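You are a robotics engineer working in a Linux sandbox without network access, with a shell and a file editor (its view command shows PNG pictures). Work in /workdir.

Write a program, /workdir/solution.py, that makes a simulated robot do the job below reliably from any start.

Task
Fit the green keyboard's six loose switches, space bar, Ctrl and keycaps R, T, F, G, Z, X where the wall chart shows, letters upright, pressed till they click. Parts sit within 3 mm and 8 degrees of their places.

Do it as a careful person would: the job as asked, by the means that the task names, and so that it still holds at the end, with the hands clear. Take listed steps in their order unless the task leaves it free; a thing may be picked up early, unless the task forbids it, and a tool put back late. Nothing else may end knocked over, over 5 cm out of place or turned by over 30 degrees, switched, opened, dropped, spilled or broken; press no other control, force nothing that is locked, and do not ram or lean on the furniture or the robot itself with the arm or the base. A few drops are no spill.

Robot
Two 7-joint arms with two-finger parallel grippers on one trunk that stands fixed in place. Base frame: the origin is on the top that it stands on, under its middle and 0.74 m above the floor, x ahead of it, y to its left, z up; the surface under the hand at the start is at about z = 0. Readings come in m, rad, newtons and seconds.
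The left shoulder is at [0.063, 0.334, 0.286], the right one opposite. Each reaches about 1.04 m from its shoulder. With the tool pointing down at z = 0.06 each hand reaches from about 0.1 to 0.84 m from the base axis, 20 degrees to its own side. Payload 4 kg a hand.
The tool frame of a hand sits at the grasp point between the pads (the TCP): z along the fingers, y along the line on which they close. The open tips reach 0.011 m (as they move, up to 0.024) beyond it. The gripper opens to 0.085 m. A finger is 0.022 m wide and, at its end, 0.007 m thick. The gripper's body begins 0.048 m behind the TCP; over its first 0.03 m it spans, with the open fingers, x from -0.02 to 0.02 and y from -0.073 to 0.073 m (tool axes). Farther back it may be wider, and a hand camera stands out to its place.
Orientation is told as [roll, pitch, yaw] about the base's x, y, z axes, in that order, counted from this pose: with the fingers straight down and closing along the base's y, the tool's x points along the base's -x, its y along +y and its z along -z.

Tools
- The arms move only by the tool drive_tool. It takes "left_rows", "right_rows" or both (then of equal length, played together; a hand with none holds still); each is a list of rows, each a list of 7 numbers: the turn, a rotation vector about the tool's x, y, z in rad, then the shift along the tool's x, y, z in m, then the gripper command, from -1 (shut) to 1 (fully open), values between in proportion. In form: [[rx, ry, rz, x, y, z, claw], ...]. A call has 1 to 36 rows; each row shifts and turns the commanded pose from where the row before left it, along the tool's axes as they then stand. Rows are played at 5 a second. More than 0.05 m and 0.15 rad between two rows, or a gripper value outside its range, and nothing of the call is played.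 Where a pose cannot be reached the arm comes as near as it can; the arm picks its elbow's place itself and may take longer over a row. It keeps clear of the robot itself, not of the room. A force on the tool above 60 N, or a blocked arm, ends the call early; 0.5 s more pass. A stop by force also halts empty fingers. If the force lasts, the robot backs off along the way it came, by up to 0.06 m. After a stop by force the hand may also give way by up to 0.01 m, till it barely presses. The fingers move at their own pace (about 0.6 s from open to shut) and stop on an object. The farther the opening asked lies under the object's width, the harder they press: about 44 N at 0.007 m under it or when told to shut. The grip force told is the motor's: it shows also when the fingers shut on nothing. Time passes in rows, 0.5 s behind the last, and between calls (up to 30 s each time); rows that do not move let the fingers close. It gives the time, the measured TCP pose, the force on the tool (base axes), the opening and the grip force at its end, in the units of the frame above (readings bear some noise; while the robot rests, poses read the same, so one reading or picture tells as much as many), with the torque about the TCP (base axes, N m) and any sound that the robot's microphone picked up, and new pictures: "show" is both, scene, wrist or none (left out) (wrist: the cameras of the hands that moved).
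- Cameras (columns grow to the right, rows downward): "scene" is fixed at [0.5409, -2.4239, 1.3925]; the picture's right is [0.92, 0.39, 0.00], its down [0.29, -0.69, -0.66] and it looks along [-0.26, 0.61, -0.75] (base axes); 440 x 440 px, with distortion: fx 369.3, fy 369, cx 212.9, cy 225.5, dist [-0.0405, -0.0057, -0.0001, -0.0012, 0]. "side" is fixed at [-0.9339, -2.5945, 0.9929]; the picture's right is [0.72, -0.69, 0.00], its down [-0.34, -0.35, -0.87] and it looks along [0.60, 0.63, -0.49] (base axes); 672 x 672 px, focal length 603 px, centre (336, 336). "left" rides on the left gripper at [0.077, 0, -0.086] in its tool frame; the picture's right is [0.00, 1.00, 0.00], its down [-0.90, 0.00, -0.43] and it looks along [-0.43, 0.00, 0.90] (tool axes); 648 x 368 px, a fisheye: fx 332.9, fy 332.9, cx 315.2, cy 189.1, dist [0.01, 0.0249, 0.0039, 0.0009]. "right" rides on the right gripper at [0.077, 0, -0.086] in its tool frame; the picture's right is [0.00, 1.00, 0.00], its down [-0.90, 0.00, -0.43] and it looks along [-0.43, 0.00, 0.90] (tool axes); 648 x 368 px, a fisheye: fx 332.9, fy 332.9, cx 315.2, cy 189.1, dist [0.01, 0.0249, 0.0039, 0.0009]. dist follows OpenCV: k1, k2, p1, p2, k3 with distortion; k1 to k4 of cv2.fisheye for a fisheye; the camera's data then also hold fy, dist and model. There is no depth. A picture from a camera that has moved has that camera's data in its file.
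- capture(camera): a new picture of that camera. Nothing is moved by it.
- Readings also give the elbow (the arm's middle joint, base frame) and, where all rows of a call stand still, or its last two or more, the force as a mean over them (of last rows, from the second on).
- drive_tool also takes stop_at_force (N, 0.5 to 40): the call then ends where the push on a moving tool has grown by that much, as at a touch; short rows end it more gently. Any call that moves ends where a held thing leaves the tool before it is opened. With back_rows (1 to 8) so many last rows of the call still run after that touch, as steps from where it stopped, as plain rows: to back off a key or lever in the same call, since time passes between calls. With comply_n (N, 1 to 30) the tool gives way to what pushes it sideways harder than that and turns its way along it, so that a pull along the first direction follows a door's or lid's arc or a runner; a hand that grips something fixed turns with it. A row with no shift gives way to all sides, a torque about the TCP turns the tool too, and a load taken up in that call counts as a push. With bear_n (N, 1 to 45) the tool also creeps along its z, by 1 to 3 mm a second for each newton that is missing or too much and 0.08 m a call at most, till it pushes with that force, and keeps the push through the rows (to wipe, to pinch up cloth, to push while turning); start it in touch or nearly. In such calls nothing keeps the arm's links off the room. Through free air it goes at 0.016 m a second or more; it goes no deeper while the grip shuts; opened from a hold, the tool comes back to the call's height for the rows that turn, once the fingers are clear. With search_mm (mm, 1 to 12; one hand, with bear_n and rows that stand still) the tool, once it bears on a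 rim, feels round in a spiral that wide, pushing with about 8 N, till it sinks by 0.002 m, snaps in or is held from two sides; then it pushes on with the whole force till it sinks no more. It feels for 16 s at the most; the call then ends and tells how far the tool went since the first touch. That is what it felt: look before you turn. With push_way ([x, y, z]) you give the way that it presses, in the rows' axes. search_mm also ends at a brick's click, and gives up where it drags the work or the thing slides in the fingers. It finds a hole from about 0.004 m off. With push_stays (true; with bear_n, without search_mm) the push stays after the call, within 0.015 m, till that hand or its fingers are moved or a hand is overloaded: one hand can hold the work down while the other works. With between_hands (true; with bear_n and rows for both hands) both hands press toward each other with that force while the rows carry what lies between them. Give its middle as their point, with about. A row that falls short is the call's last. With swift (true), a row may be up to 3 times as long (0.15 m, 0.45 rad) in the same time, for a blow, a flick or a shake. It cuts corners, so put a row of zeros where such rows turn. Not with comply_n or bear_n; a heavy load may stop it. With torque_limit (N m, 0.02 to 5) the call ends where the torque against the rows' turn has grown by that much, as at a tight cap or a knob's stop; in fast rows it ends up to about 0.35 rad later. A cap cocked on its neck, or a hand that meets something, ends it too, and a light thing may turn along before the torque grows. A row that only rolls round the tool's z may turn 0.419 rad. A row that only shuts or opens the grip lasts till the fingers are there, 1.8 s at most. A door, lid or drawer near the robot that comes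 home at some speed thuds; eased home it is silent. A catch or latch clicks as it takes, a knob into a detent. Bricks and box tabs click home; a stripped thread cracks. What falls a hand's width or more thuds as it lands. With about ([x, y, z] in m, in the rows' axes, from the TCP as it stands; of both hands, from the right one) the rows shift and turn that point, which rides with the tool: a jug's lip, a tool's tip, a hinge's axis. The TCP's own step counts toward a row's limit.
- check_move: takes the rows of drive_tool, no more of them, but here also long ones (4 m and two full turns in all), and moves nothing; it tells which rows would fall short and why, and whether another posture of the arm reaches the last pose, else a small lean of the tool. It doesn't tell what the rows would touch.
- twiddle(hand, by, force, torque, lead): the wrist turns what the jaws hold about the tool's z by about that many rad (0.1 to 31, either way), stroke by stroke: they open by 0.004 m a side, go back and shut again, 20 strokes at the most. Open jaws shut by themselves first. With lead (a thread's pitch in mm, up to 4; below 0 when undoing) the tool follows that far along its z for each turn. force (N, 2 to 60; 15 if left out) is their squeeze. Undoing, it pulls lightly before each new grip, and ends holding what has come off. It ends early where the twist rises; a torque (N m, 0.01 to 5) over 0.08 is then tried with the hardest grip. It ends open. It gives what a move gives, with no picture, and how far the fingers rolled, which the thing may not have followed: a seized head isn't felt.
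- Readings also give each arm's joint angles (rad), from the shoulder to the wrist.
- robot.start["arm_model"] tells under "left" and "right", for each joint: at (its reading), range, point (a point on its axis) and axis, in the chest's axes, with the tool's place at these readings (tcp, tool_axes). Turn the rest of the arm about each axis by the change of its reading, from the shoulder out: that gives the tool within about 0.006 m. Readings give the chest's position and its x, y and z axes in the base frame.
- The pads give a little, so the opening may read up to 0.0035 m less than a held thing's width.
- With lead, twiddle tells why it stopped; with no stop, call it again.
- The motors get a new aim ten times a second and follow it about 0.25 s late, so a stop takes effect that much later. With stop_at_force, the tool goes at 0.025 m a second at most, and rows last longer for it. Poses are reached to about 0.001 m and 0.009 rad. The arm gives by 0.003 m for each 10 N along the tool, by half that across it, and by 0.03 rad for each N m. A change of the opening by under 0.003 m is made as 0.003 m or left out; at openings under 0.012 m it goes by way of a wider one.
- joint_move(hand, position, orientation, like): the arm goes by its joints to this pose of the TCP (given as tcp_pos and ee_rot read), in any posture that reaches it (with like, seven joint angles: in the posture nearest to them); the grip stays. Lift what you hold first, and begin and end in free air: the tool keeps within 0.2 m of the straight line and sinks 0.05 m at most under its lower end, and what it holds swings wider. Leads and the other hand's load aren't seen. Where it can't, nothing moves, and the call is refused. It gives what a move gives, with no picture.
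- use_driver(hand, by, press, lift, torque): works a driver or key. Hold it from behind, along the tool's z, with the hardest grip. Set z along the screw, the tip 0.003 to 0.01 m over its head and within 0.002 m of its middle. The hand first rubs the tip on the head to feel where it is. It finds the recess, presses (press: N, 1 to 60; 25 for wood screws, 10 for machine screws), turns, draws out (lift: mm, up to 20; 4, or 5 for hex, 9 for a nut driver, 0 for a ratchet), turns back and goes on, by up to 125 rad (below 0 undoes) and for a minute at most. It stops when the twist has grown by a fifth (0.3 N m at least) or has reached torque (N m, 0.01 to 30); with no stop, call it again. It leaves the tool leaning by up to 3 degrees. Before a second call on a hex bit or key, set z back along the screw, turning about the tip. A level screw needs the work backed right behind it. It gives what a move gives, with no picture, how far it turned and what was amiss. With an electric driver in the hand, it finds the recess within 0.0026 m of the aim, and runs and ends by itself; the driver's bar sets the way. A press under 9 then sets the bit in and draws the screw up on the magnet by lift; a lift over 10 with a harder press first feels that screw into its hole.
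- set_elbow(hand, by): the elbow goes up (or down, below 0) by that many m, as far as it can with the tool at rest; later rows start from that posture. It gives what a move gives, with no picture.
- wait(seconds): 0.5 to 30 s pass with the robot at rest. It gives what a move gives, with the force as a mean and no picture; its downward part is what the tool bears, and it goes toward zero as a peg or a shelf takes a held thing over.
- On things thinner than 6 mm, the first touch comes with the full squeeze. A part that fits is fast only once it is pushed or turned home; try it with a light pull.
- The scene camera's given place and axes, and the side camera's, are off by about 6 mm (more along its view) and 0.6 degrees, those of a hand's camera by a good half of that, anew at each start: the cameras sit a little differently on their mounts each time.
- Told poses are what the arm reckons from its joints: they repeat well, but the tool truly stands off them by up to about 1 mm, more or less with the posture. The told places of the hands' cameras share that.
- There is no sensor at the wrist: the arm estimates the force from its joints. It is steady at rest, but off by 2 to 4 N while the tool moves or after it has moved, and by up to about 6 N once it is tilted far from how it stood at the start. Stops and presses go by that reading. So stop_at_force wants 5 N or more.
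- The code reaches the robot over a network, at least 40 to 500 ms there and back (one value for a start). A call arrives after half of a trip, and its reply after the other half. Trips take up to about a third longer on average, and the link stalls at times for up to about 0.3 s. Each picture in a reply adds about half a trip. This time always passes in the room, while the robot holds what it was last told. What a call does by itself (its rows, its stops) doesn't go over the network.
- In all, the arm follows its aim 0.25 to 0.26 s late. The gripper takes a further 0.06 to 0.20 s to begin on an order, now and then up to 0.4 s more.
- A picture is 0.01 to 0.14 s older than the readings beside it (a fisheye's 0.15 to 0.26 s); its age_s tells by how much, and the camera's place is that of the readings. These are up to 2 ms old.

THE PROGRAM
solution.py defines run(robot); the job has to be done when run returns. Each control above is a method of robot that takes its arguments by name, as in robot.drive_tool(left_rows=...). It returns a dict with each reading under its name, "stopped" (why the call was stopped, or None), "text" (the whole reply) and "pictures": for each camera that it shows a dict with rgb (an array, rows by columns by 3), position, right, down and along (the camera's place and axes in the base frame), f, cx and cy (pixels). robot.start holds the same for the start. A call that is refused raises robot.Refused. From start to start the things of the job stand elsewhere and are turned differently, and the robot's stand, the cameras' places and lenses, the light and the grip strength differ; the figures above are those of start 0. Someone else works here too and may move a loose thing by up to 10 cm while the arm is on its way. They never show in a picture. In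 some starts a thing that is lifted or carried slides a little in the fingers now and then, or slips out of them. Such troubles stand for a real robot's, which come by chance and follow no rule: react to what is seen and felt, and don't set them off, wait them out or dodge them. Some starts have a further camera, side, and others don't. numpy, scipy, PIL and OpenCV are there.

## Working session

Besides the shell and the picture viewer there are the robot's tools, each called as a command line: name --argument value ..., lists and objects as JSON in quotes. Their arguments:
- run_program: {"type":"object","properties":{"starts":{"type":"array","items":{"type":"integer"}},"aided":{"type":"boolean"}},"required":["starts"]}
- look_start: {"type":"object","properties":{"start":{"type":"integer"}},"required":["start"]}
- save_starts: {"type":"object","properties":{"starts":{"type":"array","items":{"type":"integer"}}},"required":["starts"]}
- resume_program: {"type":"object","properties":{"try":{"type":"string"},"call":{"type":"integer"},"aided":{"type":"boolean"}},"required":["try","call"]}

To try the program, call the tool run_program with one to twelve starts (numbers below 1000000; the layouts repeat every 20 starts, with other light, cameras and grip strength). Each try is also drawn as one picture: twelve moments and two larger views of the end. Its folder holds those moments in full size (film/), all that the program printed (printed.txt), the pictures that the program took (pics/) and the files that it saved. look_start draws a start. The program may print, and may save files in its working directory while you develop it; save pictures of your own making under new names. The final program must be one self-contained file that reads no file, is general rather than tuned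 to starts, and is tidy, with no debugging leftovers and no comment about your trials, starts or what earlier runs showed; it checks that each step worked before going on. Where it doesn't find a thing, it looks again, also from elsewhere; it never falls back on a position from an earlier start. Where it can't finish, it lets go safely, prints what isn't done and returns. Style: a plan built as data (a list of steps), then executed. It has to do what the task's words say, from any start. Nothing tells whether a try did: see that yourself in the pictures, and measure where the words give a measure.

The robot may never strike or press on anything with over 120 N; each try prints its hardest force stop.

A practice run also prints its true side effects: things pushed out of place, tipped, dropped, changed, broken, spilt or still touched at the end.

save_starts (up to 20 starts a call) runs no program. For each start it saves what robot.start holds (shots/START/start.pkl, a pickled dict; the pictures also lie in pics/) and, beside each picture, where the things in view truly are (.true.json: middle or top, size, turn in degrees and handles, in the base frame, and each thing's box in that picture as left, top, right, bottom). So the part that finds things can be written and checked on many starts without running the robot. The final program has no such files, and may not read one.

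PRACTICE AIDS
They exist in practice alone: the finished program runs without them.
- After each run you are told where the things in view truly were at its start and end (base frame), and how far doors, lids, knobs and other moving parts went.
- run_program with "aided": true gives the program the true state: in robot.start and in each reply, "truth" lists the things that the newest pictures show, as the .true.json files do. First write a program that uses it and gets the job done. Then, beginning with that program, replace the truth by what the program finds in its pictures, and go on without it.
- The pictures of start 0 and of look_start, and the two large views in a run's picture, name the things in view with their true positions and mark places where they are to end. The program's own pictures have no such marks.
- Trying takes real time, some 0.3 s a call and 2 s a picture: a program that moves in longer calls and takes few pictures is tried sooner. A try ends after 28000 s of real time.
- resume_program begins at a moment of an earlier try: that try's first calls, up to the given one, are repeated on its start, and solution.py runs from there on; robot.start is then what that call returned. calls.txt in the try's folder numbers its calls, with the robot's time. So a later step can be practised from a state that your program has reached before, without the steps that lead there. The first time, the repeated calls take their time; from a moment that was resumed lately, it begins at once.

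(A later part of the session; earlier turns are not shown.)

```bash
cd /workdir
cat > show.sh <<'E'
# usage: show.sh run_start  'kind key'
awk -v k="== $2 " '/ == /{p=index($0,k)>0} p' runs/$1/log.txt | grep -v " kb \| off turn\| shut \|  hold\| set \|press" | sed 's/np.float64//g' | cut -c1-${3:-230}
E
sh show.sh 026_start113 "brown Home"; echo; sh show.sh 026_start114 "brown O" | head -30; echo; sh show.sh 026_start114 "Z Z" | head -22;  echo; sh show.sh 026_start115 "G G" | head -30
```

```text
#27 == brown Home 0 259.3
#28  seen brown ('red', 0.91)
#29  seen brown ('brown', 0.89)
#32  pick brown seen-shift [-0.3 -0.5  0.4] turn [-0.  0.  0.] clear [4.6]
#32   in [ 0.3 -0.1  0.3] -2.3
#32 DROPPED 0.36 [381.3  -3.6  34.7]
#32 TROUBLE dropped [381.3  -3.6  34.7] 
#32 == brown Home 1 290.6
#33  astray [381.3  -3.6  14.8] None [('red k', [386.0, 20.0, 10.0], -101.0, 0), ('red k', [389.0, -18.0, 10.0], -85.0, 0), ('brown', [380.0, 1.0, 12.0], 75.0, 106)]
#34   change [429.2  23.6   8. ] 0.0 0.28 0.24
#34   change [400.1  -8.    8. ] 0.0 0.29 0.28
#34   change [387.3 -21.7   8. ] 0.0 0.31 0.3
#35   change [389.9 -20.5   8. ] 0.0 0.31 0.15
#35   change [379.   -3.7   8. ] 0.0 0.3 0.27
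#36  astray [387.3 -21.7  14.8] ('red', 0.9, [387.3, -17.2, 14.8]) [('red k', [389.0, -18.0, 10.0], -85.0, 0), ('brown', [380.0, 1.0, 12.0], 75.0, 106)]
#38   grab [0.4 0.3 2.2] [-90.   0.   0.] 20.9 6.4 False
#38 TROUBLE the jaws closed on nothing [387.7 -15.4  15.4] 
#38 == brown Home 2 324.1
#39  astray [381.3  -3.6  14.8] None [('red k', [388.0, 24.0, 10.0], -101.0, 0), ('red k', [389.0, -16.0, 10.0], -89.0, 0), ('brown', [382.0, 7.0, 12.0], 78.0, 106)]
#40   change [430.2  25.4   8. ] 0.0 0.27 0.23
#40   change [423.3  46.8   8. ] 0.0 0.15 0.12
#40   change [386.5  14.3   8. ] 0.0 0.25 0.14
#41   change [388.2  17.4   8. ] 0.0 0.26 0.12
#41   change [381.5   3.1   8. ] 0.0 0.26 0.23
#43   change [382.8  10.5   8. ] 0.0 0.37 0.21
#44   change [386.7   8.1   8. ] 0.0 0.36 0.14
#45  astray [381.5   3.1  14.8] None [('red k', [388.0, 24.0, 10.0], -101.0, 0), ('red k', [389.0, -16.0, 10.0], -89.0, 0), ('brown', [382.0, 7.0, 12.0], 78.0, 106)]
#47   grab [0.3 1.  0.9] [-180.    0.    0.] 30.9 6.0 False
#47 TROUBLE the jaws closed on nothing [381.8   4.   19.7] 
#47 == brown Home 3 375.2
#48  astray [381.3  -3.6  14.8] None [('red k', [387.0, 17.0, 10.0], -102.0, 0), ('red k', [389.0, -18.0, 10.0], -89.0, 0), ('brown', [381.0, 3.0, 12.0], 79.0, 106)]
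#49   change [430.9  23.6   8. ] 0.0 0.27 0.23
#49   change [430.1  51.    8. ] 0.0 0.32 0.25
#49   change [410.4  19.3   8. ] 0.0 0.23 0.12
#49   change [395.   48.4   8. ] 0.0 0.35 0.3
#49   change [387.3  63.8   8. ] 0.0 0.22 0.18
#49   change [387.3 -21.7   8. ] 0.0 0.35 0.18
#50   change [393.3  46.9   8. ] 0.0 0.3 0.22
#50   change [389.   64.6   8. ] 0.0 0.17 0.12
#50   change [380.6  -2.9   8. ] 0.0 0.28 0.14
#50   change [378.9  47.7   8. ] 0.0 0.33 0.14
#51  astray [395.   48.4  14.8] None [('red k', [386.0, 60.0, 10.0], -123.0, 0), ('red k', [387.0, 17.0, 10.0], -102.0, 0), ('red k', [418.0, 60.0, 10.0], -73.0, 0)]
#53   grab [-0.3 -0.1  0.2] [-15.   0.   0.] 30.9 4.0 False
#53 TROUBLE the jaws closed on nothing [397.6  47.5  15.4] 
#53 == brown Home 4 419.4
#54  astray [381.3  -3.6  14.8] None [('red k', [386.0, 11.0, 10.0], -102.0, 0), ('red k', [387.0, -23.0, 10.0], -89.0, 0), ('brown', [380.0, -2.0, 12.0], 79.0, 106)]
#55   change [429.2  24.5   8. ] 0.0 0.29 0.25
#55   change [427.5  57.8   8. ] 0.0 0.32 0.24
#55   change [399.3 -10.6   8. ] 0.0 0.33 0.32
#55   change [388.1  19.3   8. ] 0.0 0.22 0.12
#55   change [386.4   6.5   8. ] 0.0 0.19 0.11
#55   change [385.6 -26.8   8. ] 0.0 0.37 0.19
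#56   change [388.2 -24.8   8. ] 0.0 0.39 0.18
#56   change [378.9  -7.9   8. ] 0.0 0.29 0.26
#56   change [377.2   7.3   8. ] 0.0 0.29 0.15
#56   change [376.4  23.3   8. ] 0.0 0.24 0.21
#57  astray [399.3 -10.6  14.8] None [('red k', [386.0, 11.0, 10.0], -102.0, 0), ('red k', [387.0, -23.0, 10.0], -89.0, 0), ('brown', [380.0, -2.0, 12.0], 79.0, 106), ('brown', [420.0, -12.0, 10.0], -79.0, 0)]
#59   grab [-0.1 -0.   0.2] [0. 0. 0.] 24.9 6.4 False
#59 TROUBLE the jaws closed on nothing [402.2 -10.6  15.4] 

#76 == brown O 0 685.1
#77  seen brown ('brown', 0.84)
#80  pick brown seen-shift [-0.4 -0.3  0.1] turn [-0.  0.  0.] clear [4.6]
#80   in [-0.4  0.4  1. ] 1.9
#80 DROPPED 0.17 [401.7  -5.   34.4]
#80 TROUBLE dropped [401.7  -5.   34.4] 
#80 == brown O 1 722.6
#81  astray [401.7  -5.   24.8] None [('red k', [393.0, -15.0, 10.0], -96.0, 0), ('red k', [421.0, 23.0, 10.0], -69.0, 0), ('brown', [420.0, -7.0, 10.0], -71.0, 0)]
#82   change [434.8  -3.5   8. ] 0.0 0.33 0.31
#84  astray [434.8  -3.5  14.8] None [('red k', [421.0, 23.0, 10.0], -69.0, 0), ('brown', [420.0, -7.0, 10.0], -71.0, 0)]
#86   grab [ 0.4 -0.5  0.1] [15.  0.  0.] 30.9 5.7 False
#86 TROUBLE the jaws closed on nothing [429.4  -5.5  15.3] 
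#86 == brown O 2 765.3
#87  astray [401.7  -5.   24.8] None [('red k', [393.0, -15.0, 10.0], -96.0, 0), ('red k', [421.0, 23.0, 10.0], -69.0, 0), ('brown', [420.0, -9.0, 10.0], -71.0, 0)]
#88   change [436.4  -4.3   8. ] 0.0 0.38 0.19
#88   change [430.5  27.3   8. ] 0.0 0.16 0.14
#91   change [379.4 -20.3   8. ] 0.0 0.21 0.13
#93  astray [436.4  -4.3  14.8] None [('red k', [421.0, 23.0, 10.0], -69.0, 0), ('brown', [420.0, -9.0, 10.0], -71.0, 0)]
#95   grab [-0.3 -0.1  0.1] [-165.    0.    0.] 30.9 6.1 False
#95 TROUBLE the jaws closed on nothing [430.4  -6.   15.3] 
#95 == brown O 3 824.4
#96  astray [401.7  -5.   24.8] None [('red k', [393.0, -15.0, 10.0], -96.0, 0), ('red k', [421.0, 23.0, 10.0], -69.0, 0), ('brown', [421.0, -10.0, 10.0], -71.0, 0)]
#97   change [436.5  -4.3   8. ] 0.0 0.39 0.11
#104  astray [436.5  -4.3  14.8] None [('red k', [421.0, 23.0, 10.0], -69.0, 0), ('brown', [421.0, -10.0, 10.0], -71.0, 0)]
#106   grab [0.1 0.5 1.1] [15.  0.  0.] 30.9 6.1 False
#106 TROUBLE the jaws closed on nothing [430.7  -5.4  16.3] 
#106 == brown O 4 888.5
#107  astray [401.7  -5.   24.8] None [('red k', [393.0, -15.0, 10.0], -96.0, 0), ('red k', [421.0, 23.0, 10.0], -69.0, 0), ('brown', [421.0, -10.0, 10.0], -71.0, 0)]
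#117  seen brown ('brown', 0.84)
#120  pick brown seen-shift [-0.2  0.6  0.4] turn [-90.   0.   0.] clear [0.9]

#124 == Z Z 0 996.7
#125  seen Z ('Z', 0.94)
#128  pick Z seen-shift [-0.6  0.1  0.1] turn [0. 0. 0.] clear [2.2]
#128   in [-0.5 -0.4  0.1] 2.3
#128 DROPPED 0.58 [319.9 137.9  43. ]
#128 TROUBLE dropped [319.9 137.9  43. ] 
#128 == Z Z 1 1030.5
#129  astray [319.9 137.9  29.5] None [('lette', [348.0, 150.0, 5.0], 79.0, 0)]
#130   change [347.2 150.5   8. ] 0.0 0.44 0.41
#132  astray [347.2 150.5   9.6] ('Z', 0.95, [348.0, 151.3, 9.6]) [('lette', [348.0, 150.0, 5.0], 79.0, 0)]
#133  seen Z ('Z', 0.95)
#136  felt 7.3
#136 TROUBLE the Z is not felt where it was seen [349.3 155.4  16.9] 
#136 == Z Z 2 1055.3
#137  astray [348.  151.3   9.6] ('Z', 0.95, [348.1, 151.3, 9.6]) [('lette', [348.0, 150.0, 5.0], 79.0, 0)]
#141  seen Z ('Z', 0.95)
#142  felt 6.2
#142 TROUBLE the Z is not felt where it was seen [349.4 157.7  15.8] 
#142 == Z Z 3 1080.2
#143  astray [348.  151.3   9.6] ('Z', 0.94, [348.2, 151.3, 9.6]) [('lette', [348.0, 150.0, 5.0], 79.0, 0)]
#147  seen Z ('Z', 0.95)
#148  felt 6.9

#46 == G G 0 436.6
#47  seen G ('G', 0.91)
#50  pick G seen-shift [-0.3  0.4 -0.1] turn [0. 0. 4.] clear [0.9 1.3]
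#50   in [-0.4  0.   0.3] 0.7
#50   in2 [-0.3  0.   1. ] 0.8 16.8
#50 DROPPED 0.29 [380.4 130.   41.8]
#50 TROUBLE dropped [380.4 130.   41.8] 
#50 == G G 1 475.0
#51  astray [380.4 130.   23.6] None [('lette', [390.0, 162.0, 9.0], -73.0, 0), ('lette', [392.0, 137.0, 9.0], -95.0, 0), ('keyca', [406.0, 126.0, 9.0], -94.0, 0)]
#52   change [402.3 135.6   8. ] 0.0 0.18 0.15
#53   change [435.4 161.5   8. ] 0.0 0.36 0.3
#53   change [402.9 137.5   8. ] 0.0 0.34 0.33
#54  astray [402.9 137.5  23.6] None [('lette', [390.0, 162.0, 9.0], -73.0, 0), ('lette', [392.0, 137.0, 9.0], -95.0, 0), ('lette', [423.0, 125.0, 9.0], -77.0, 0), ('keyca', [406.0, 126.0, 9.0], -94.0, 0)]
#56   grab [-0.2  0.2 -0.6] [-90.   0.   0.] 34.3 6.4 False
#56 TROUBLE the jaws closed on nothing [402.8 137.7  14.6] 
#56 == G G 2 520.9
#57  astray [380.4 130.   23.6] None [('lette', [390.0, 162.0, 9.0], -73.0, 0), ('lette', [392.0, 137.0, 9.0], -95.0, 0), ('keyca', [406.0, 126.0, 9.0], -94.0, 0)]
#58   change [323.7 109.2  27.8] 0.0 0.15 0.13
#59   change [435.5 160.6   8. ] 0.0 0.38 0.32
#59   change [403.  136.7   8. ] 0.0 0.33 0.18
#60  astray [435.5 160.6  13.6] None []
#62   grab [-0.2  0.3 -0. ] [-90.   0.   0.] 34.3 7.5 False
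#62 TROUBLE the jaws closed on nothing [435.3 160.9  19.2] 
#62 == G G 3 562.8
#63  astray [380.4 130.   23.6] None [('lette', [390.0, 162.0, 9.0], -73.0, 0), ('lette', [392.0, 137.0, 9.0], -95.0, 0), ('keyca', [406.0, 126.0, 9.0], -94.0, 0)]
#65   change [435.5 160.6   8. ] 0.0 0.38 0.17
#65   change [403.  136.7   8. ] 0.0 0.33 0.18
#71  astray [403.  136.7  23.6] None [('lette', [390.0, 162.0, 9.0], -73.0, 0), ('lette', [392.0, 137.0, 9.0], -95.0, 0), ('lette', [423.0, 125.0, 9.0], -77.0, 0), ('keyca', [406.0, 126.0, 9.0], -94.0, 0)]
#73   grab [-0.3  0.  -0.4] [0. 0. 0.] 34.3 7.5 False
#73 TROUBLE the jaws closed on nothing [402.8 136.7  14.8] 
```

```bash
cd /workdir && sed -i 's/ | cut -c1/ | grep -v " change \\|   in \\|   in2 \\| seen [A-Za-z]* (" | cut -c1/' show.sh; sh show.sh 026_start116 "brown Home" | head -14; echo; sh show.sh 026_start116 "Z Z" | head -14;  echo; sh show.sh 026_start116 "X X" | head -12; echo; sh show.sh 026_start117 "G G" | head -22; echo; sh show.sh 026_start119 "Ctrl Ctrl" | head -22; echo; sh show.sh 026_start119 "brown Home" | head -14; echo; sh show.sh 026_start126 "red -" | head -24;  echo; sh show.sh 026_start130 "red Back" | head -14
```

```text
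#23 == brown Home 0 236.2
#28  pick brown seen-shift [ 0.5 -0.5 -0.4] turn [-0.  0.  0.] clear [4.6]
#28 DROPPED 0.32 [341.4   0.9  34.2]
#28 TROUBLE dropped [341.4   0.9  34.2] 
#28 == brown Home 1 276.0
#29  astray [341.4   0.9  14.8] None [('red k', [342.0, 20.0, 10.0], -97.0, 0), ('red k', [347.0, -13.0, 10.0], -87.0, 0), ('brown', [369.0, 6.0, 12.0], -156.0, 141)]
#32  astray [389.6 -19.9  14.8] ('brown', 0.88, [387.1, -17.5, 14.8]) [('brown', [369.0, 6.0, 12.0], -156.0, 141), ('brown', [387.0, -17.0, 10.0], 3.0, 0)]
#36  felt 2.7
#36 TROUBLE the brown is not felt where it was seen [387.7 -18.8  17.5] 
#36 == brown Home 2 305.4
#37  astray [387.1 -17.5  14.8] ('brown', 0.88, [386.8, -17.5, 14.8]) [('brown', [369.0, 6.0, 12.0], -156.0, 141), ('brown', [387.0, -18.0, 10.0], 3.0, 0)]
#42  felt 2.6
#42 TROUBLE the brown is not felt where it was seen [387.6 -18.7  17.4] 
#42 == brown Home 3 331.1

#54 == Z Z 0 393.1
#58  pick Z seen-shift [-0.1 -0.2 -0.3] turn [0. 0. 0.] clear [2.5]
#58 DROPPED 0.26 [330.3 176.7  42.1]
#58 TROUBLE dropped [330.3 176.7  42.1] 
#58 == Z Z 1 430.8
#59  astray [330.3 176.7  23.6] None [('lette', [339.0, 208.0, 9.0], -69.0, 0), ('lette', [338.0, 172.0, 9.0], -95.0, 0), ('lette', [339.0, 176.0, 18.0], -74.0, 0), ('keyca', [358.0, 172.0, 9.0], -90.0, 0)]
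#62  astray [385.1 173.   13.6] None [('keyca', [358.0, 172.0, 9.0], -90.0, 0)]
#64   grab [-0.5 -0.3 -0.3] [0. 0. 0.] 24.3 6.2 False
#64 TROUBLE the jaws closed on nothing [381.6 172.7   4.9] 
#64 == Z Z 2 485.7
#65  astray [330.3 176.7  23.6] None [('lette', [339.0, 208.0, 9.0], -69.0, 0), ('lette', [338.0, 172.0, 9.0], -95.0, 0), ('lette', [339.0, 176.0, 18.0], -74.0, 0), ('keyca', [358.0, 172.0, 9.0], -90.0, 0)]
#68  astray [357.8 180.7  13.6] None [('lette', [339.0, 208.0, 9.0], -69.0, 0), ('lette', [338.0, 172.0, 9.0], -95.0, 0), ('lette', [339.0, 176.0, 18.0], -74.0, 0), ('keyca', [358.0, 172.0, 9.0], -90.0, 0)]
#70   grab [0.7 0.1 0.3] [-180.    0.    0.] 34.3 6.2 False
#70 TROUBLE the jaws closed on nothing [364.5 180.8   5.5] 

#140 == X X 0 1016.8
#144  pick X seen-shift [ 0.2 -0.1 -0.6] turn [-90.   0.   4.] clear [1.3 2.3]
#144 DROPPED 0.12 [349.9 140.5  41.9]
#144 TROUBLE dropped [349.9 140.5  41.9] 
#144 == X X 1 1063.3
#145  astray [349.9 140.5  13.6] None [('lette', [338.0, 172.0, 9.0], -95.0, 0), ('lette', [367.0, 131.0, 9.0], -80.0, 0), ('keyca', [358.0, 172.0, 9.0], -90.0, 0)]
#148  astray [383.4 135.9  13.6] None [('lette', [367.0, 131.0, 9.0], -80.0, 0)]
#150   grab [ 0.1  0.3 -0.6] [-90.   0.   0.] 34.3 5.9 False
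#150 TROUBLE the jaws closed on nothing [383.5 136.1  18.6] 
#150 == X X 2 1117.2
#151  astray [349.9 140.5  13.6] None [('lette', [338.0, 172.0, 9.0], -95.0, 0), ('lette', [367.0, 131.0, 9.0], -80.0, 0), ('keyca', [358.0, 172.0, 9.0], -90.0, 0)]
#157  astray [383.3 136.   13.6] None [('lette', [367.0, 131.0, 9.0], -80.0, 0)]

#64 == G G 0 1003.3
#68  pick G seen-shift [-0.2 -0.  -0.3] turn [0. 0. 4.] clear [1.3 1. ]
#68 DROPPED 0.72 [309.5 194.6  42.7]
#68 TROUBLE dropped [309.5 194.6  42.7] 
#68 == G G 1 1053.9
#69  astray [309.5 194.6  32.4] None [('lette', [292.0, 179.0, 28.0], -88.0, 0)]
#72  astray [337.4 220.3   9.6] None [('lette', [335.0, 221.0, 5.0], -168.0, 180)]
#74   grab [ 0.1 -0.1 -0.6] [0. 0. 0.] 34.3 15.9 True
#74   down [ 0.  -0.2 -0.3] True
#75   lump [379.1 -89.5   6. ] 0.98 0.1 -3.02 ('G', 0.88) [('lette', [379.0, -89.0, 5.0], 146.0, 180)]
#79  pick G seen-shift [ 0.2  0.3 -0.4] turn [-90.   0.   0.] clear [6.1]
#79 TROUBLE something is in the fingers' way [379.9 -87.8   8.2] 
#79 == G G 2 1165.8
#80  astray [378.3 -88.2   9.6] ('G', 0.88, [378.1, -89.3, 9.6]) [('lette', [378.0, -90.0, 5.0], 148.0, 180)]
#82  pick G seen-shift [-0.2  0.2 -0.3] turn [0. 0. 0.] clear [6.1]
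#82 TROUBLE something is in the fingers' way [379.9 -89.1   7.5] 
#82 == G G 3 1201.7
#83  astray [378.2 -89.4   9.6] ('G', 0.88, [374.7, -90.3, 9.6]) []
#85   grab [ 0.3  0.1 -0.5] [11.  0.  0.] 34.3 22.4 True
#85   down [0.5 0.5 0.3] True
#86   lump [446.9 -99.3   6. ] 1.74 0.6 3.07 ('G', 0.87) []
#91  pick G seen-shift [ 0.1 -0.1 -0.3] turn [-90.   0.   0.] clear [6.1]

#71 == Ctrl Ctrl 0 604.3
#74  fetch [ 208.4 -173.8    9.6] [-125.   -9.    0.] [ 334. -100.    0.]
#74   grab [-0.1 -0.1  0.3] [-125.   -9.    0.] 28.3 16.0 True
#74   down [-0.4  0.4  0.4] True
#79  pick Ctrl seen-shift [ 0.1 -0.3 -0.4] turn [-90.   0.   0.] clear [4.3]
#79 DROPPED 0.87 [199.4 186.7  40. ]
#79 TROUBLE dropped [199.4 186.7  40. ] 
#79 == Ctrl Ctrl 1 688.9
#80  astray [199.4 186.7  32.6] None [('contr', [206.0, 159.0, 32.0], -98.0, 90)]
#83  astray [207.1 155.8  32.6] None [('lette', [221.0, 142.0, 28.0], -88.0, 0), ('contr', [206.0, 159.0, 32.0], -98.0, 90), ('lette', [238.0, 168.0, 28.0], -87.0, 0)]
#85 TROUBLE the right arm stopped: stopped in row 2 (right hand): the held thing left the tool; the commanded pose is now the measured one [198.4 156.3  24.2] 
#85 == Ctrl Ctrl 2 728.0
#86  astray [199.4 186.7  32.6] None []
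#89  astray [179.3 231.3  32.6] None []
#91   grab [0.2 0.3 0.5] [-90.   0.   0.] 34.3 6.0 False
#91 TROUBLE the jaws closed on nothing [179.5 231.7  24.7] 
#91 == Ctrl Ctrl 3 772.5
#92  astray [199.4 186.7  32.6] None []
#95  astray [173.2 238.2  29.3] None []
#97   grab [ 0.3  0.3 -0.4] [-75.   0.   0.] 34.3 6.0 False
#97 TROUBLE the jaws closed on nothing [173.5 238.5  20.5] 
#97 == Ctrl Ctrl 4 818.0

#103 == brown Home 0 862.1
#107  pick brown seen-shift [-0.3 -0.3 -0.1] turn [-0.  0.  0.] clear [4.6]
#107 DROPPED 0.83 [284.  -37.4  34.6]
#107 TROUBLE dropped [284.  -37.4  34.6] 
#107 == brown Home 1 892.5
#108  astray [284.  -37.4  30.5] None [('brown', [295.0, -27.0, 9.0], -85.0, 180)]
#111  astray [299.1 -25.9  10.8] None [('brown', [295.0, -27.0, 9.0], -85.0, 180)]
#113   grab [-0.1 -0.1 -0.5] [0. 0. 0.] 30.9 6.4 False
#113 TROUBLE the jaws closed on nothing [299.1 -26.   18.7] 
#113 == brown Home 2 930.2
#114  astray [284.  -37.4  30.5] None [('brown', [295.0, -27.0, 9.0], -85.0, 180)]
#120  astray [371.1  32.5  14.8] None [('red k', [359.0, 62.0, 10.0], -74.0, 0)]
#122   grab [-0.5 -0.3  0.1] [-180.    0.    0.] 24.9 6.8 False
#122 TROUBLE the jaws closed on nothing [367.7  32.2   9.3] 

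#25 == red - 0 216.2
#29  pick red seen-shift [0.3 0.4 0. ] turn [-0.  0.  0.] clear [0.9]
#29 DROPPED 0.3 [367.2 -12.9  35.2]
#29 TROUBLE dropped [367.2 -12.9  35.2] 
#29 == red - 1 245.4
#30  astray [367.2 -12.9  28.8] None [('red k', [392.0, -9.0, 12.0], -66.0, 141), ('red k', [385.0, -41.0, 10.0], -105.0, 0)]
#33  astray [375.7  -1.   14.8] None [('red k', [392.0, -9.0, 12.0], -66.0, 141)]
#35   grab [ 0.3 -0.2  0.2] [-90.   0.   0.] 30.9 6.5 False
#35 TROUBLE the jaws closed on nothing [376.   -1.2  19.4] 
#35 == red - 2 282.4
#36  astray [367.2 -12.9  28.8] None [('red k', [387.0, -10.0, 13.0], -69.0, 180), ('red k', [385.0, -41.0, 10.0], -105.0, 0)]
#42  astray [408.7 -10.3  24.8] ('red', 0.72, [416.4, -8.7, 24.8]) [('red k', [387.0, -10.0, 13.0], -69.0, 180), ('red k', [419.0, -8.0, 10.0], -78.0, 0), ('brown', [418.0, -39.0, 10.0], -81.0, 0)]
#44   grab [-0.2 -0.1 -0.3] [-165.    0.    0.] 30.9 6.1 False
#44 TROUBLE the jaws closed on nothing [408.5 -10.4  14.9] 
#44 == red - 3 341.2
#45  astray [367.2 -12.9  28.8] None [('red k', [387.0, -10.0, 13.0], -69.0, 180), ('red k', [385.0, -41.0, 10.0], -105.0, 0)]
#53  astray [316.8  25.7  33.8] ('red', 0.8, [312.4, 32.0, 33.8]) []
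#55   grab [-0.3 -0.3  0.4] [0. 0. 0.] 30.9 6.8 False
#55 TROUBLE the jaws closed on nothing [316.4  25.5  24.5] 
#55 == red - 4 404.6
#56  astray [367.2 -12.9  28.8] None [('red k', [387.0, -10.0, 13.0], -69.0, 180), ('red k', [385.0, -41.0, 10.0], -105.0, 0)]
#69  pick red seen-shift [-0.   0.4 -0.1] turn [0. 0. 0.] clear [1.8]
#72 TROUBLE the right arm stopped: stopped in row 1 (right hand): the held thing left the tool; the commanded pose is now the measured one [317.  -23.5  25.6] 

#27 == red Back 0 250.1
#31  pick red seen-shift [-0.6 -0.1  0.4] turn [0. 0. 0.] clear [0.9]
#31 DROPPED 0.64 [298.   36.1  35. ]
#31 TROUBLE dropped [298.   36.1  35. ] 
#31 == red Back 1 279.4
#32  astray [298.   36.1  10.8] ('red', 0.91, [298.7, 35.4, 10.8]) [('red k', [298.0, 36.0, 6.0], -77.0, 0)]
#36  felt 7.8
#36 TROUBLE the red is not felt where it was seen [297.5  43.1  18.6] 
#36 == red Back 2 294.0
#37  astray [298.7  35.4  10.8] ('red', 0.92, [298.5, 35.3, 10.8]) [('red k', [298.0, 36.0, 6.0], -77.0, 0)]
#42  felt 7.7
#42 TROUBLE the red is not felt where it was seen [296.6  42.3  18.5] 
#42 == red Back 3 316.2
#43  astray [298.7  35.4  10.8] ('red', 0.92, [298.4, 35.2, 10.8]) [('red k', [298.0, 36.0, 6.0], -77.0, 0)]
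```

```bash
cd /workdir; wc -l src/*.py; cat mk.sh; cat src/a_core.py
```

```text
  308 src/a_core.py
  237 src/b_keyboard.py
  332 src/c_parts.py
   55 src/d_chart.py
  157 src/e_grasps.py
    1 src/ex.py
   39 src/ex_drop.py
   23 src/exlib.py
  698 src/f_job.py
   54 src/g_plan.py
 1904 total
if [ "$1" = final ]; then cat src/[a-h]_*.py | grep -v '# dbg$' > solution.py
else cat src/[a-h]_*.py src/exlib.py src/${1:-ex}.py > solution.py; fi
python -c "import solution"
"""Fit the loose switches and keycaps to the keyboard as the wall chart shows.

The right hand does the work and its camera does the measuring; the left hand is
parked.  Lengths are in metres and angles in radians, in the robot's base frame.
"""
from contextlib import suppress
from dataclasses import dataclass, field, replace
from itertools import cycle, product
from typing import Callable

import cv2
import numpy as np
from scipy import ndimage
from scipy.optimize import least_squares
from scipy.spatial.transform import Rotation

MM = 0.001
UP = np.array([0.0, 0.0, 1.0])
DOWN = np.diag([-1.0, 1.0, -1.0])
TIP = 24 * MM                                # fingertips beyond the TCP, jaws nearly shut
WRIST = 0.334                                # from the wrist to the fingertips
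SHOULDER = np.array([0.063, -0.334, 0.286])  # the right one
OPEN_PLACE = np.array([0.42, -0.18, 0.1])    # where the right hand can turn every way
SAFE_HEIGHT = 50 * MM                        # of the fingertips; whatever they hold clears the keycaps
CAMERA_MOUNT = np.array([0.077, 0.0, -0.086])
CAMERA_AXES = Rotation.from_rotvec([0, -0.4445, 0]).as_matrix() @ np.array(
    [[0.0, -1.0, 0.0], [1.0, 0.0, 0.0], [0.0, 0.0, 1.0]])


class Trouble(Exception):
    """A step did not work out."""


def spin(yaw):
    c, s = np.cos(yaw), np.sin(yaw)
    return np.array([[c, -s, 0.0], [s, c, 0.0], [0.0, 0.0, 1.0]])


def attitude(yaw=0.0, pitch=0.0, roll=0.0):
    """Tool axes for an orientation as the robot tells it."""
    return Rotation.from_euler("xyz", [roll, pitch, yaw]).as_matrix() @ DOWN


def full_turn(turn):
    """[yaw, lean, roll] of a turn that may be given as a yaw alone."""
    return np.array([turn, 0.0, 0.0] if np.isscalar(turn) else turn, float)


def wrap(angle, period=2 * np.pi):
    return (angle + period / 2) % period - period / 2


def at_height(point, z):
    return np.array([point[0], point[1], z])


def apart(a, b):
    """Distance of two points as seen from above."""
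    return float(np.hypot(a[0] - b[0], a[1] - b[1]))


def bearing(point):
    """Direction of a point from the right shoulder."""
    return float(np.arctan2(*(point - SHOULDER)[1::-1]))


def wrist_allows(point, yaw):
    """Whether the right wrist has that yaw in its range at a point."""
    return -5.7 < yaw - bearing(point) < -0.3


def within_reach(tip, turn):
    """Whether the right arm can fold and twist far enough for a pose."""
    turn = full_turn(turn)
    wrist = tip - WRIST * attitude(*turn)[:, 2]
    return np.linalg.norm(wrist - SHOULDER) > 0.258 and wrist_allows(wrist, turn[0])


# ---------------------------------------------------------------- pictures

class View:
    """A picture of a hand's fisheye camera, with the camera's pose."""

    GRIPPER = np.array([[262, 208], [364, 208], [398, 262], [470, 300], [535, 368],
                        [90, 368], [155, 300], [228, 262]], np.int32)

    def __init__(self, picture, mount_error=np.zeros(6)):
        self.picture = picture
        self.rgb = picture["rgb"].astype(np.float32)
        axes = np.column_stack([picture["right"], picture["down"], picture["along"]])
        self.told_axes = Rotation.from_matrix(axes).as_matrix()
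        self.told_place = np.array(picture["position"])
        self.tool_axes = self.told_axes @ CAMERA_AXES.T
        self.tcp = self.told_place - self.tool_axes @ CAMERA_MOUNT
        self.tip = self.tcp + TIP * self.tool_axes[:, 2]
        self.yaw = np.arctan2(-self.tool_axes[0, 1], self.tool_axes[1, 1])
        self.free = np.zeros(self.rgb.shape[:2], np.uint8)
        self.free[3:-3, 3:-3] = 1
        cv2.fillPoly(self.free, [self.GRIPPER], 0)
        self.correct(mount_error)

    def correct(self, mount_error):
        self.axes = self.told_axes @ Rotation.from_rotvec(mount_error[3:]).as_matrix()
        self.place = self.told_place + self.told_axes @ mount_error[:3]
        return self

    def project(self, points):
        pic, k = self.picture, self.picture["dist"]
        local = (points - self.place) @ self.axes
        radius = np.hypot(local[..., 0], local[..., 1]) + 1e-12
        angle = np.arctan2(radius, local[..., 2])
        a2 = angle * angle
        scale = angle * (1 + a2 * (k[0] + a2 * (k[1] + a2 * (k[2] + a2 * k[3])))) / radius
        return np.stack([pic["f"] * local[..., 0] * scale + pic["cx"],
                         pic["fy"] * local[..., 1] * scale + pic["cy"]], -1)

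    def on_level(self, point, z):
        """The point at height z that is seen in line with the given one."""
        ray = point - self.place
        return self.place + ray * (z - self.place[2]) / ray[2]

    def sample(self, points):
        """Colours at a 2-D array of points."""
        pixels = self.project(points).astype(np.float32)
        return np.maximum(cv2.remap(self.rgb, pixels, None, cv2.INTER_CUBIC), 0)

    def shows(self, points):
        """Which points lie in the picture and clear of the gripper."""
        pixels = np.rint(self.project(points)).astype(int)
        rows, columns = self.free.shape
        return self.free[np.clip(pixels[..., 1], 0, rows - 1),
                         np.clip(pixels[..., 0], 0, columns - 1)] > 0


def patch(centre, yaw, half_width, half_height, step):
    """Grid of points on a level plane; the yaw's direction is up in it."""
    across, along = (np.arange(-round(h / step), round(h / step) + 1) * step
                     for h in (half_width, half_height))
    axes = spin(yaw)
    return centre - across[None, :, None] * axes[:, 1] - along[:, None, None] * axes[:, 0]


# ---------------------------------------------------------------- motion

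class Arm:
    """Moves one hand's fingertips to absolute poses: a point and [yaw, lean, roll]."""

    def __init__(self, robot, side):
        self.robot, self.side = robot, side
        self.mount_error = np.zeros(6)
        self.claw, self.turn = 1.0, np.zeros(3)
        self.heard = ""
        self.reply = robot.start
        self.offset, self.looks = np.zeros(3), 0      # from the told TCP to the camera's idea of it
        self.resync()

    def read(self, name):
        return np.array(self.reply[f"{self.side}_{name}"])

    @property
    def axes(self):
        return attitude(*self.read("ee_rot")[::-1])

    @property
    def tip(self):
        """Where the fingertips are, in the frame of the camera's told poses."""
        return self.read("tcp_pos") + self.offset + TIP * self.axes[:, 2]

    @property
    def opening(self):
        return float(self.read("opening"))

    def resync(self):
        """Take the measured pose as the commanded one."""
        self.aim, self.trim = self.tip, np.zeros(3)
        self.turn = self.turn + wrap(self.read("ee_rot")[::-1] - self.turn)

    def row(self, start, end):
        before, after = attitude(*start[3:]), attitude(*end[3:])
        turn = Rotation.from_matrix(before.T @ after).as_rotvec()
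        shift = before.T @ (end[:3] - start[:3] - TIP * (after - before)[:, 2])
        return [*map(float, turn), *map(float, shift), self.claw]

    def rows(self, tip, turn=None, step=0.04):
        """Rows that take the fingertips along a straight line; a turn may be a yaw alone."""
        start = np.array([*self.aim, *self.turn])
        self.aim, self.turn = tip + self.trim, self.turn if turn is None else full_turn(turn)
        way = np.array([*self.aim, *self.turn]) - start
        count = int(np.ceil(max(np.linalg.norm(way[:3]) / step, np.linalg.norm(way[3:]) / 0.13, 1e-6)))
        return [self.row(start + way * k / count, start + way * (k + 1) / count) for k in range(count)]

    def call(self, control, **arguments):
        try:
            self.reply = control(**arguments)
        except self.robot.Refused as refusal:
            self.resync()
            raise Trouble(f"a move was refused: {refusal}") from None
        self.heard += " ".join(line for line in self.reply["text"].splitlines() if line.startswith("heard"))
        trace(self)  # dbg
        if self.reply["stopped"] or "out of reach" in self.reply["text"]:
            self.resync()
            raise Trouble(f"the {self.side} arm stopped: {self.reply['stopped'] or 'a pose is out of its reach'}")

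    def play(self, rows, rest=1, **options):
        rows = rows + [[0.0] * 6 + [self.claw]] * rest
        for first in range(0, len(rows), 36):
            self.call(self.robot.drive_tool, **{self.side + "_rows": rows[first:first + 36]},
                      **(options if first + 36 >= len(rows) else {}))

    def move(self, tip, turn=None, step=0.04, rest=1):
        self.play(self.rows(tip, turn, step), rest)

    def set_jaws(self, width):
        """Ask for an opening; the next rows carry the order."""
        self.claw = float(np.clip(width / 0.0425 - 1, -1, 1))

    def jaws(self, width, rest=3):
        self.set_jaws(width)
        self.play([], rest)

    def settle(self, tip, turn=None, tolerance=0.25 * MM, tries=4):
        """Move to a point in free air and take out what the joints' friction leaves."""
        self.move(tip, turn, step=0.01)
        for _ in range(tries):
            error = tip - self.tip
            if np.linalg.norm(error) < tolerance:
                break
            self.trim = np.clip(self.trim + 0.7 * error, -1.5 * MM, 1.5 * MM)
            self.move(tip)

    def lower_to(self, tip):
        """Creep down to a point without overshooting it; tells whether it is reached."""
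        self.move(tip + 0.6 * MM * UP, step=1.5 * MM)
        for _ in range(5):
            short = self.tip[2] - tip[2]
            if short < 0.15 * MM:
                break
            self.move(self.aim - self.trim - min(short, 0.5 * MM) * UP)
        return self.tip[2] < tip[2] + 0.7 * MM

    def ease(self):
        """Rise in small steps until the fingers bear on nothing."""
        pressed = self.tip[2]
        for _ in range(8):
            self.move(self.aim - self.trim + 0.5 * MM * UP)
            if self.tip[2] > pressed + 0.25 * MM:
                break

    def feel_down(self, lowest):
        """From rest in free air, go down in small steps until the fingertips stop following."""
        lag = self.tip[2] - self.aim[2]
        for _ in range(20):
            if self.tip[2] < lowest + 0.4 * MM:
                break
            self.move(self.aim - self.trim - min(self.tip[2] - lowest, 1.8 * MM) * UP)
            if self.tip[2] - self.aim[2] > lag + 1.6 * MM:
                return self.move(at_height(self.aim - self.trim, self.tip[2] - lag - self.trim[2] + 0.3 * MM))

    def squeeze(self):
        """Shut the jaws in small steps until they hold something; tells whether they do."""
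        for width in np.arange(self.opening - 3.5 * MM, 5 * MM, -3.5 * MM):
            self.jaws(width, 2)
            if self.grips():
                self.jaws(self.opening - 3 * MM, 2)
                break
        return self.grips()

    def grips(self):
        """Whether the jaws are kept open by something between them."""
        return self.read("grip_force") > 8 and self.opening > (self.claw + 1) * 0.0425 + 0.8 * MM

    def travel(self, tip, turn, height=SAFE_HEIGHT):
        """Rows that go up, across at a safe height and down; round about, if the straight way is out of reach."""
        self.trim = np.zeros(3)
        rows = self.rows(at_height(self.aim, height), step=0.015) if self.aim[2] < height - MM else []
        over, turn = at_height(tip, max(height, tip[2])), full_turn(turn)
        way = np.linspace([*self.aim, *self.turn], [*over, *turn], 12)
        reached = [within_reach(pose[:3], pose[3:]) for pose in way]
        if reached[0] and reached[-1] and not all(reached):
            note('  detour', mm(self.aim), mm(over), self.turn.round(2), turn.round(2))  # dbg
            rows += self.rows(at_height(self.aim, max(self.aim[2], SAFE_HEIGHT)), step=0.015)
            for step in (self.turn, self.turn[0], turn[0], turn):
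                rows += self.rows(OPEN_PLACE, step, 0.03)
            rows += self.rows(at_height(over, max(over[2], SAFE_HEIGHT)), step=0.03)
        rows += self.rows(over, turn, 0.03)
        return rows + (self.rows(tip, step=0.015) if tip[2] < height else [])

    def look(self, rows=()):
        """Play rows that end in free air, and take a picture."""
        self.play(list(rows), 2, show="wrist")
        view = View(self.reply["pictures"][self.side], self.mount_error)
        self.looks += 1
        change = (view.tcp - self.read("tcp_pos") - self.offset) / self.looks
        self.offset, self.aim = self.offset + change, self.aim + change
        twist = wrap(self.read("ee_rot")[::-1] - self.turn)
        if np.linalg.norm(twist) > 0.012:
            note('off turn', twist.round(3))  # dbg
            self.turn = self.turn + 0.6 * twist
        if np.linalg.norm(self.aim - self.tip) > 2 * MM:
            self.aim, self.trim = self.tip, np.zeros(3)
        return view

    def keep_elbow_up(self):
        if self.read("elbow")[2] < 0.43:
            note('elbow', self.read("elbow"))  # dbg
            self.move(at_height(self.aim, max(self.aim[2], SAFE_HEIGHT + 0.02)), step=0.015)
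            self.call(self.robot.set_elbow, hand=self.side, by=0.15)
            note('elbow', self.read("elbow"), mm(self.aim - self.tip))  # dbg
```

```bash
cd /workdir; cat src/e_grasps.py; cat src/g_plan.py
```

```text
# ---------------------------------------------------------------- grasps

PAD_HALF = 11 * MM
# A finger's underside: how far out from the pad's face, how far up from the tip.
FINGER = np.array([(0, 0), (3.6, 0), (7.3, 0), (7.3, 3), (7.3, 6), (10, 6), (13, 6), (13, 12)]) * MM
JAW_PLAY = 1.8 * MM
CAGE_DEPTH = 1.8 * MM
LEANS = (-0.45, 0.85)                        # most that the hand leans near the table, to the camera's side and back


@dataclass
class Box:
    """Something that the fingers have to keep clear of."""
    top: np.ndarray
    yaw: float
    half: tuple

    def clearance(self, points):
        own = (points - self.top) @ spin(self.yaw)
        return np.maximum((np.abs(own[..., :2]) - self.half).max(-1), own[..., 2] + 0.7 * MM)

    def covers(self, points):
        return np.all(np.abs((points - self.top) @ spin(self.yaw))[..., :2] < np.add(self.half, MM), -1)


def part_box(part):
    stem = (STEM - HOUSING) * UP if part.kind in COLOURS else 0
    return [Box(part.top, part.yaw, SHAPES[part.kind].foot), Box(part.top + stem, part.yaw, (2 * MM, 2 * MM))]


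def tray_boxes(tray):
    """A tray's floor and its four walls."""
    length, width = SHAPES["tray"].foot
    wall = 2 * MM
    return [Box(at_height(tray.top, TRAY_FLOOR), tray.yaw, (length, width))] + [
        Box(tray.top + spin(tray.yaw) @ np.multiply(side, shift), tray.yaw, half) for side in (-1, 1)
        for shift, half in (([length + wall, 0, 0], (wall, width + 2 * wall)),
                            ([0, width + wall, 0], (length + 2 * wall, wall)))]


def keyboard_boxes(keyboard, point):
    """The keyboard's plate and rim, and what is fitted to it near a point."""
    def box(place, height, half):
        return Box(keyboard.to_base(at_height(place, height)), keyboard.yaw, half)

    middle, half = (RIM_OUTER + RIM_INNER) / 2, (RIM_OUTER - RIM_INNER) / 2
    boxes = [box((0, 0), 0, RIM_OUTER)]
    for side in (-1, 1):
        boxes += [box((side * middle[0], 0), RIM, (half[0], RIM_OUTER[1])),
                  box((0, side * middle[1]), RIM, (RIM_OUTER[0], half[1]))]
    for name in set(KEYS) - keyboard.sockets:
        if name in keyboard.caps:
            boxes.append(box(KEYS[name], CAP_TOP, SHAPES.get(name, KEYCAP).foot))
        elif apart(keyboard.key(name), point) < 0.06:
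            boxes += [box(KEYS[name], HOUSING, SWITCH.foot), box(KEYS[name], STEM, (2 * MM, 2 * MM))]
    return boxes


def ground(points, boxes):
    """Height of the highest box under each point; 0 is the table."""
    return np.max([np.where(box.covers(points), box.top[2], 0) for box in boxes] + [0 * points[..., 2]], axis=0)


@dataclass
class Grasp:
    tip: np.ndarray
    turn: np.ndarray
    top: np.ndarray                          # of the part
    width: float                             # of the part between the jaws
    opening: float                           # on the way in

    def clearance(self, boxes):
        own = np.array([[x, side * (self.opening / 2 + out), -up] for x in np.linspace(-PAD_HALF, PAD_HALF, 11)
                        for side in (-1, 1) for out, up in FINGER])
        points = self.tip + own @ attitude(*self.turn).T
        return min((box.clearance(points).min() for box in boxes), default=1.0)


def width_across(part, yaw):
    """The part's width between jaws at a yaw that is square to it."""
    return 2 * SHAPES[part.kind].foot[int(abs(np.cos(yaw - part.yaw)) > 0.7)]


def rolled_grasp(part, yaw, roll, depth, offset):
    """A grasp from above with the higher finger `depth` down the part's side."""
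    width, axes = width_across(part, yaw), attitude(yaw, 0, roll)
    rise = width * abs(np.sin(roll))
    slant = (depth + rise) * np.tan(roll)
    tip = part.top + axes @ [offset, -slant / 2, depth + rise / 2]
    opening = width * np.cos(roll) + abs(slant) + 2 * JAW_PLAY
    return Grasp(tip, np.array([yaw, 0, roll]), part.top, width, opening)


def plan_grasp(part, yaws, boxes, square):
    """The poses of the way in, the last being the one to squeeze at; each yaw comes with a cost.

    A part too near a wall is first caged by its top edges and drawn clear, turning to the yaw `square`.
    """
    shallowest, deepest = SHAPES[part.kind].grip
    turn = wrap(square - part.yaw, np.pi / 2)

    def room(grasp):
        return min(grasp.clearance(boxes), 1.2 * MM) / MM

    options = []
    for (yaw, yaw_cost), offset in product(yaws, np.array([0, 2.5, -2.5, 5, -5]) * MM):
        cost = yaw_cost + 0.15 * abs(offset) / MM
        for depth in (shallowest, deepest):
            grasp = rolled_grasp(part, yaw, 0.0, depth, offset)
            options.append((4 * room(grasp) + 0.8 * depth / MM - cost, [grasp]))
        for side in (-1, 1):
            entry = max((rolled_grasp(part, yaw, side * roll, CAGE_DEPTH, offset) for roll in (0, 0.07, 0.12, 0.17)),
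                        key=room)
            for way in np.arange(4, 13, 2) * MM:
                moved = replace(part, top=part.top - side * way * spin(yaw + turn)[:, 1], yaw=part.yaw + turn)
                grasp = rolled_grasp(moved, yaw + turn, 0.0, deepest, offset)
                merit = 2 * room(entry) + 2 * min(room(entry), 0) + 2 * room(grasp) + 2 * min(room(grasp), 0)
                options.append((merit + 0.8 * deepest / MM - cost - 2.5 - 0.05 * way / MM, [entry, grasp]))
    return max(options, key=lambda option: option[0])[1]


def leaned_tip(point, yaw, lean):
    """Where the fingertips go to take a part off the table with the hand leaning about the closing line."""
    side = np.sign(lean)
    corner = at_height(point, 1.8 * MM) + side * 4 * MM * spin(yaw)[:, 0]
    return corner + side * PAD_HALF * attitude(yaw, lean)[:, 0]


def plan_fetch(part, least_lean):
    """The least leaning grasp that the arm can reach on a part near its shoulder."""
    quarters = (1, 3) if part.kind == "Space" else range(4)
    yaws = [wrap(part.yaw + quarter * np.pi / 2) - turns for quarter in quarters for turns in (0, 2 * np.pi)]
    for lean, yaw in product(sorted(np.linspace(*LEANS, 28), key=abs), yaws):
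        tip, turn, width = leaned_tip(part.top, yaw, lean), np.array([yaw, lean, 0]), width_across(part, yaw)
        if least_lean < abs(lean) and within_reach(tip, turn):
            return Grasp(tip, turn, part.top, width, width + 12 * MM)
    raise Trouble(f"the {part.kind} is out of reach")


def plan_salvage(part, boxes, yaws):
    """A wide grasp from above on a part that lies anyhow, as deep as its surroundings allow."""
    width = 2 * SHAPES[part.kind].foot[0]
    options = []
    for (yaw, cost), spare, offset in product(yaws, np.array([8, 12, 18]) * MM, np.arange(-9, 10, 3) * MM):
        middle, half = part.top + offset * spin(yaw)[:, 0], (width + spare) / 2
        swept = patch(middle, yaw, half + FINGER[:, 0].max(), PAD_HALF, MM)
        out = np.abs((swept - middle) @ spin(yaw)[:, 1])
        under = ground(swept, boxes) - np.where(out > half + 7.3 * MM, 6 * MM, 0)
        lowest = under[out > width / 2 - 2 * MM].max() + 1.2 * MM
        merit = min(part.top[2] - lowest, 7 * MM) + 0.2 * spare - 0.25 * abs(offset) - cost
        if within_reach(middle, yaw):
            options.append((merit, Grasp(at_height(middle, lowest), full_turn(yaw), part.top, width, width + spare)))
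    if not options:
        raise Trouble(f"the {part.kind} is out of reach")
    return max(options, key=lambda option: option[0])[1]


# ---------------------------------------------------------------- the plan

PATIENCE = 5000                              # seconds, after which no step is tried a second time


@dataclass(eq=False)
class Step:
    name: str
    action: Callable
    arguments: tuple = ()
    tries: int = 3


def execute(job, plan):
    """Take the steps in turn, each until it works or its tries are used up; gives those left undone."""
    undone = []
    for step in plan:
        for attempt in range(step.tries):
            try:
                step.action(job, *step.arguments)
                break
            except (Trouble, ValueError, cv2.error) as trouble:
                note('TROUBLE', trouble, mm(job.arm.tip), '' if isinstance(trouble, Trouble) else __import__('traceback').format_exc())  # dbg
                print(f"{step.name}: {str(trouble).split(';')[0]}")
                with suppress(Trouble):
                    job.free_hand()
            if attempt + 1 == step.tries or job.arm.reply["time"] > PATIENCE:
                undone.append(step)
                break
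    return undone


def run(robot):
    job = Job(robot)
    preparation = [Step("park the left hand", Job.park_left_hand),
                   Step("read the wall chart", Job.read_chart),
                   Step("study the table", Job.study_table, tries=4)]
    undone = execute(job, preparation)
    if job.chart and preparation[-1] not in undone:
        errands = [Errand(colour, key) for key, colour in job.chart.items()]
        errands += [Errand(key, key) for key in ("Space", "Ctrl", *LETTERS)]
        errands = SELECT(errands)  # dbg
        fitting = [Step(f"fit the {errand}", Job.fit, (errand,), tries=8) for errand in errands]
        undone = execute(job, fitting)
        checks = [Step(f"check the {errand}", Job.check, (errand,), tries=2)
                  for errand, step in zip(errands, fitting) if step not in undone]
        checks = CHECKS(checks)  # dbg
        undone += execute(job, checks)
    else:
        undone.append(Step("fit the parts", Job.fit))
    undone += execute(job, [Step("move the hand clear", Job.withdraw)])
    print("Not done: " + "; ".join(step.name for step in undone) if undone else "All parts are fitted.")
```

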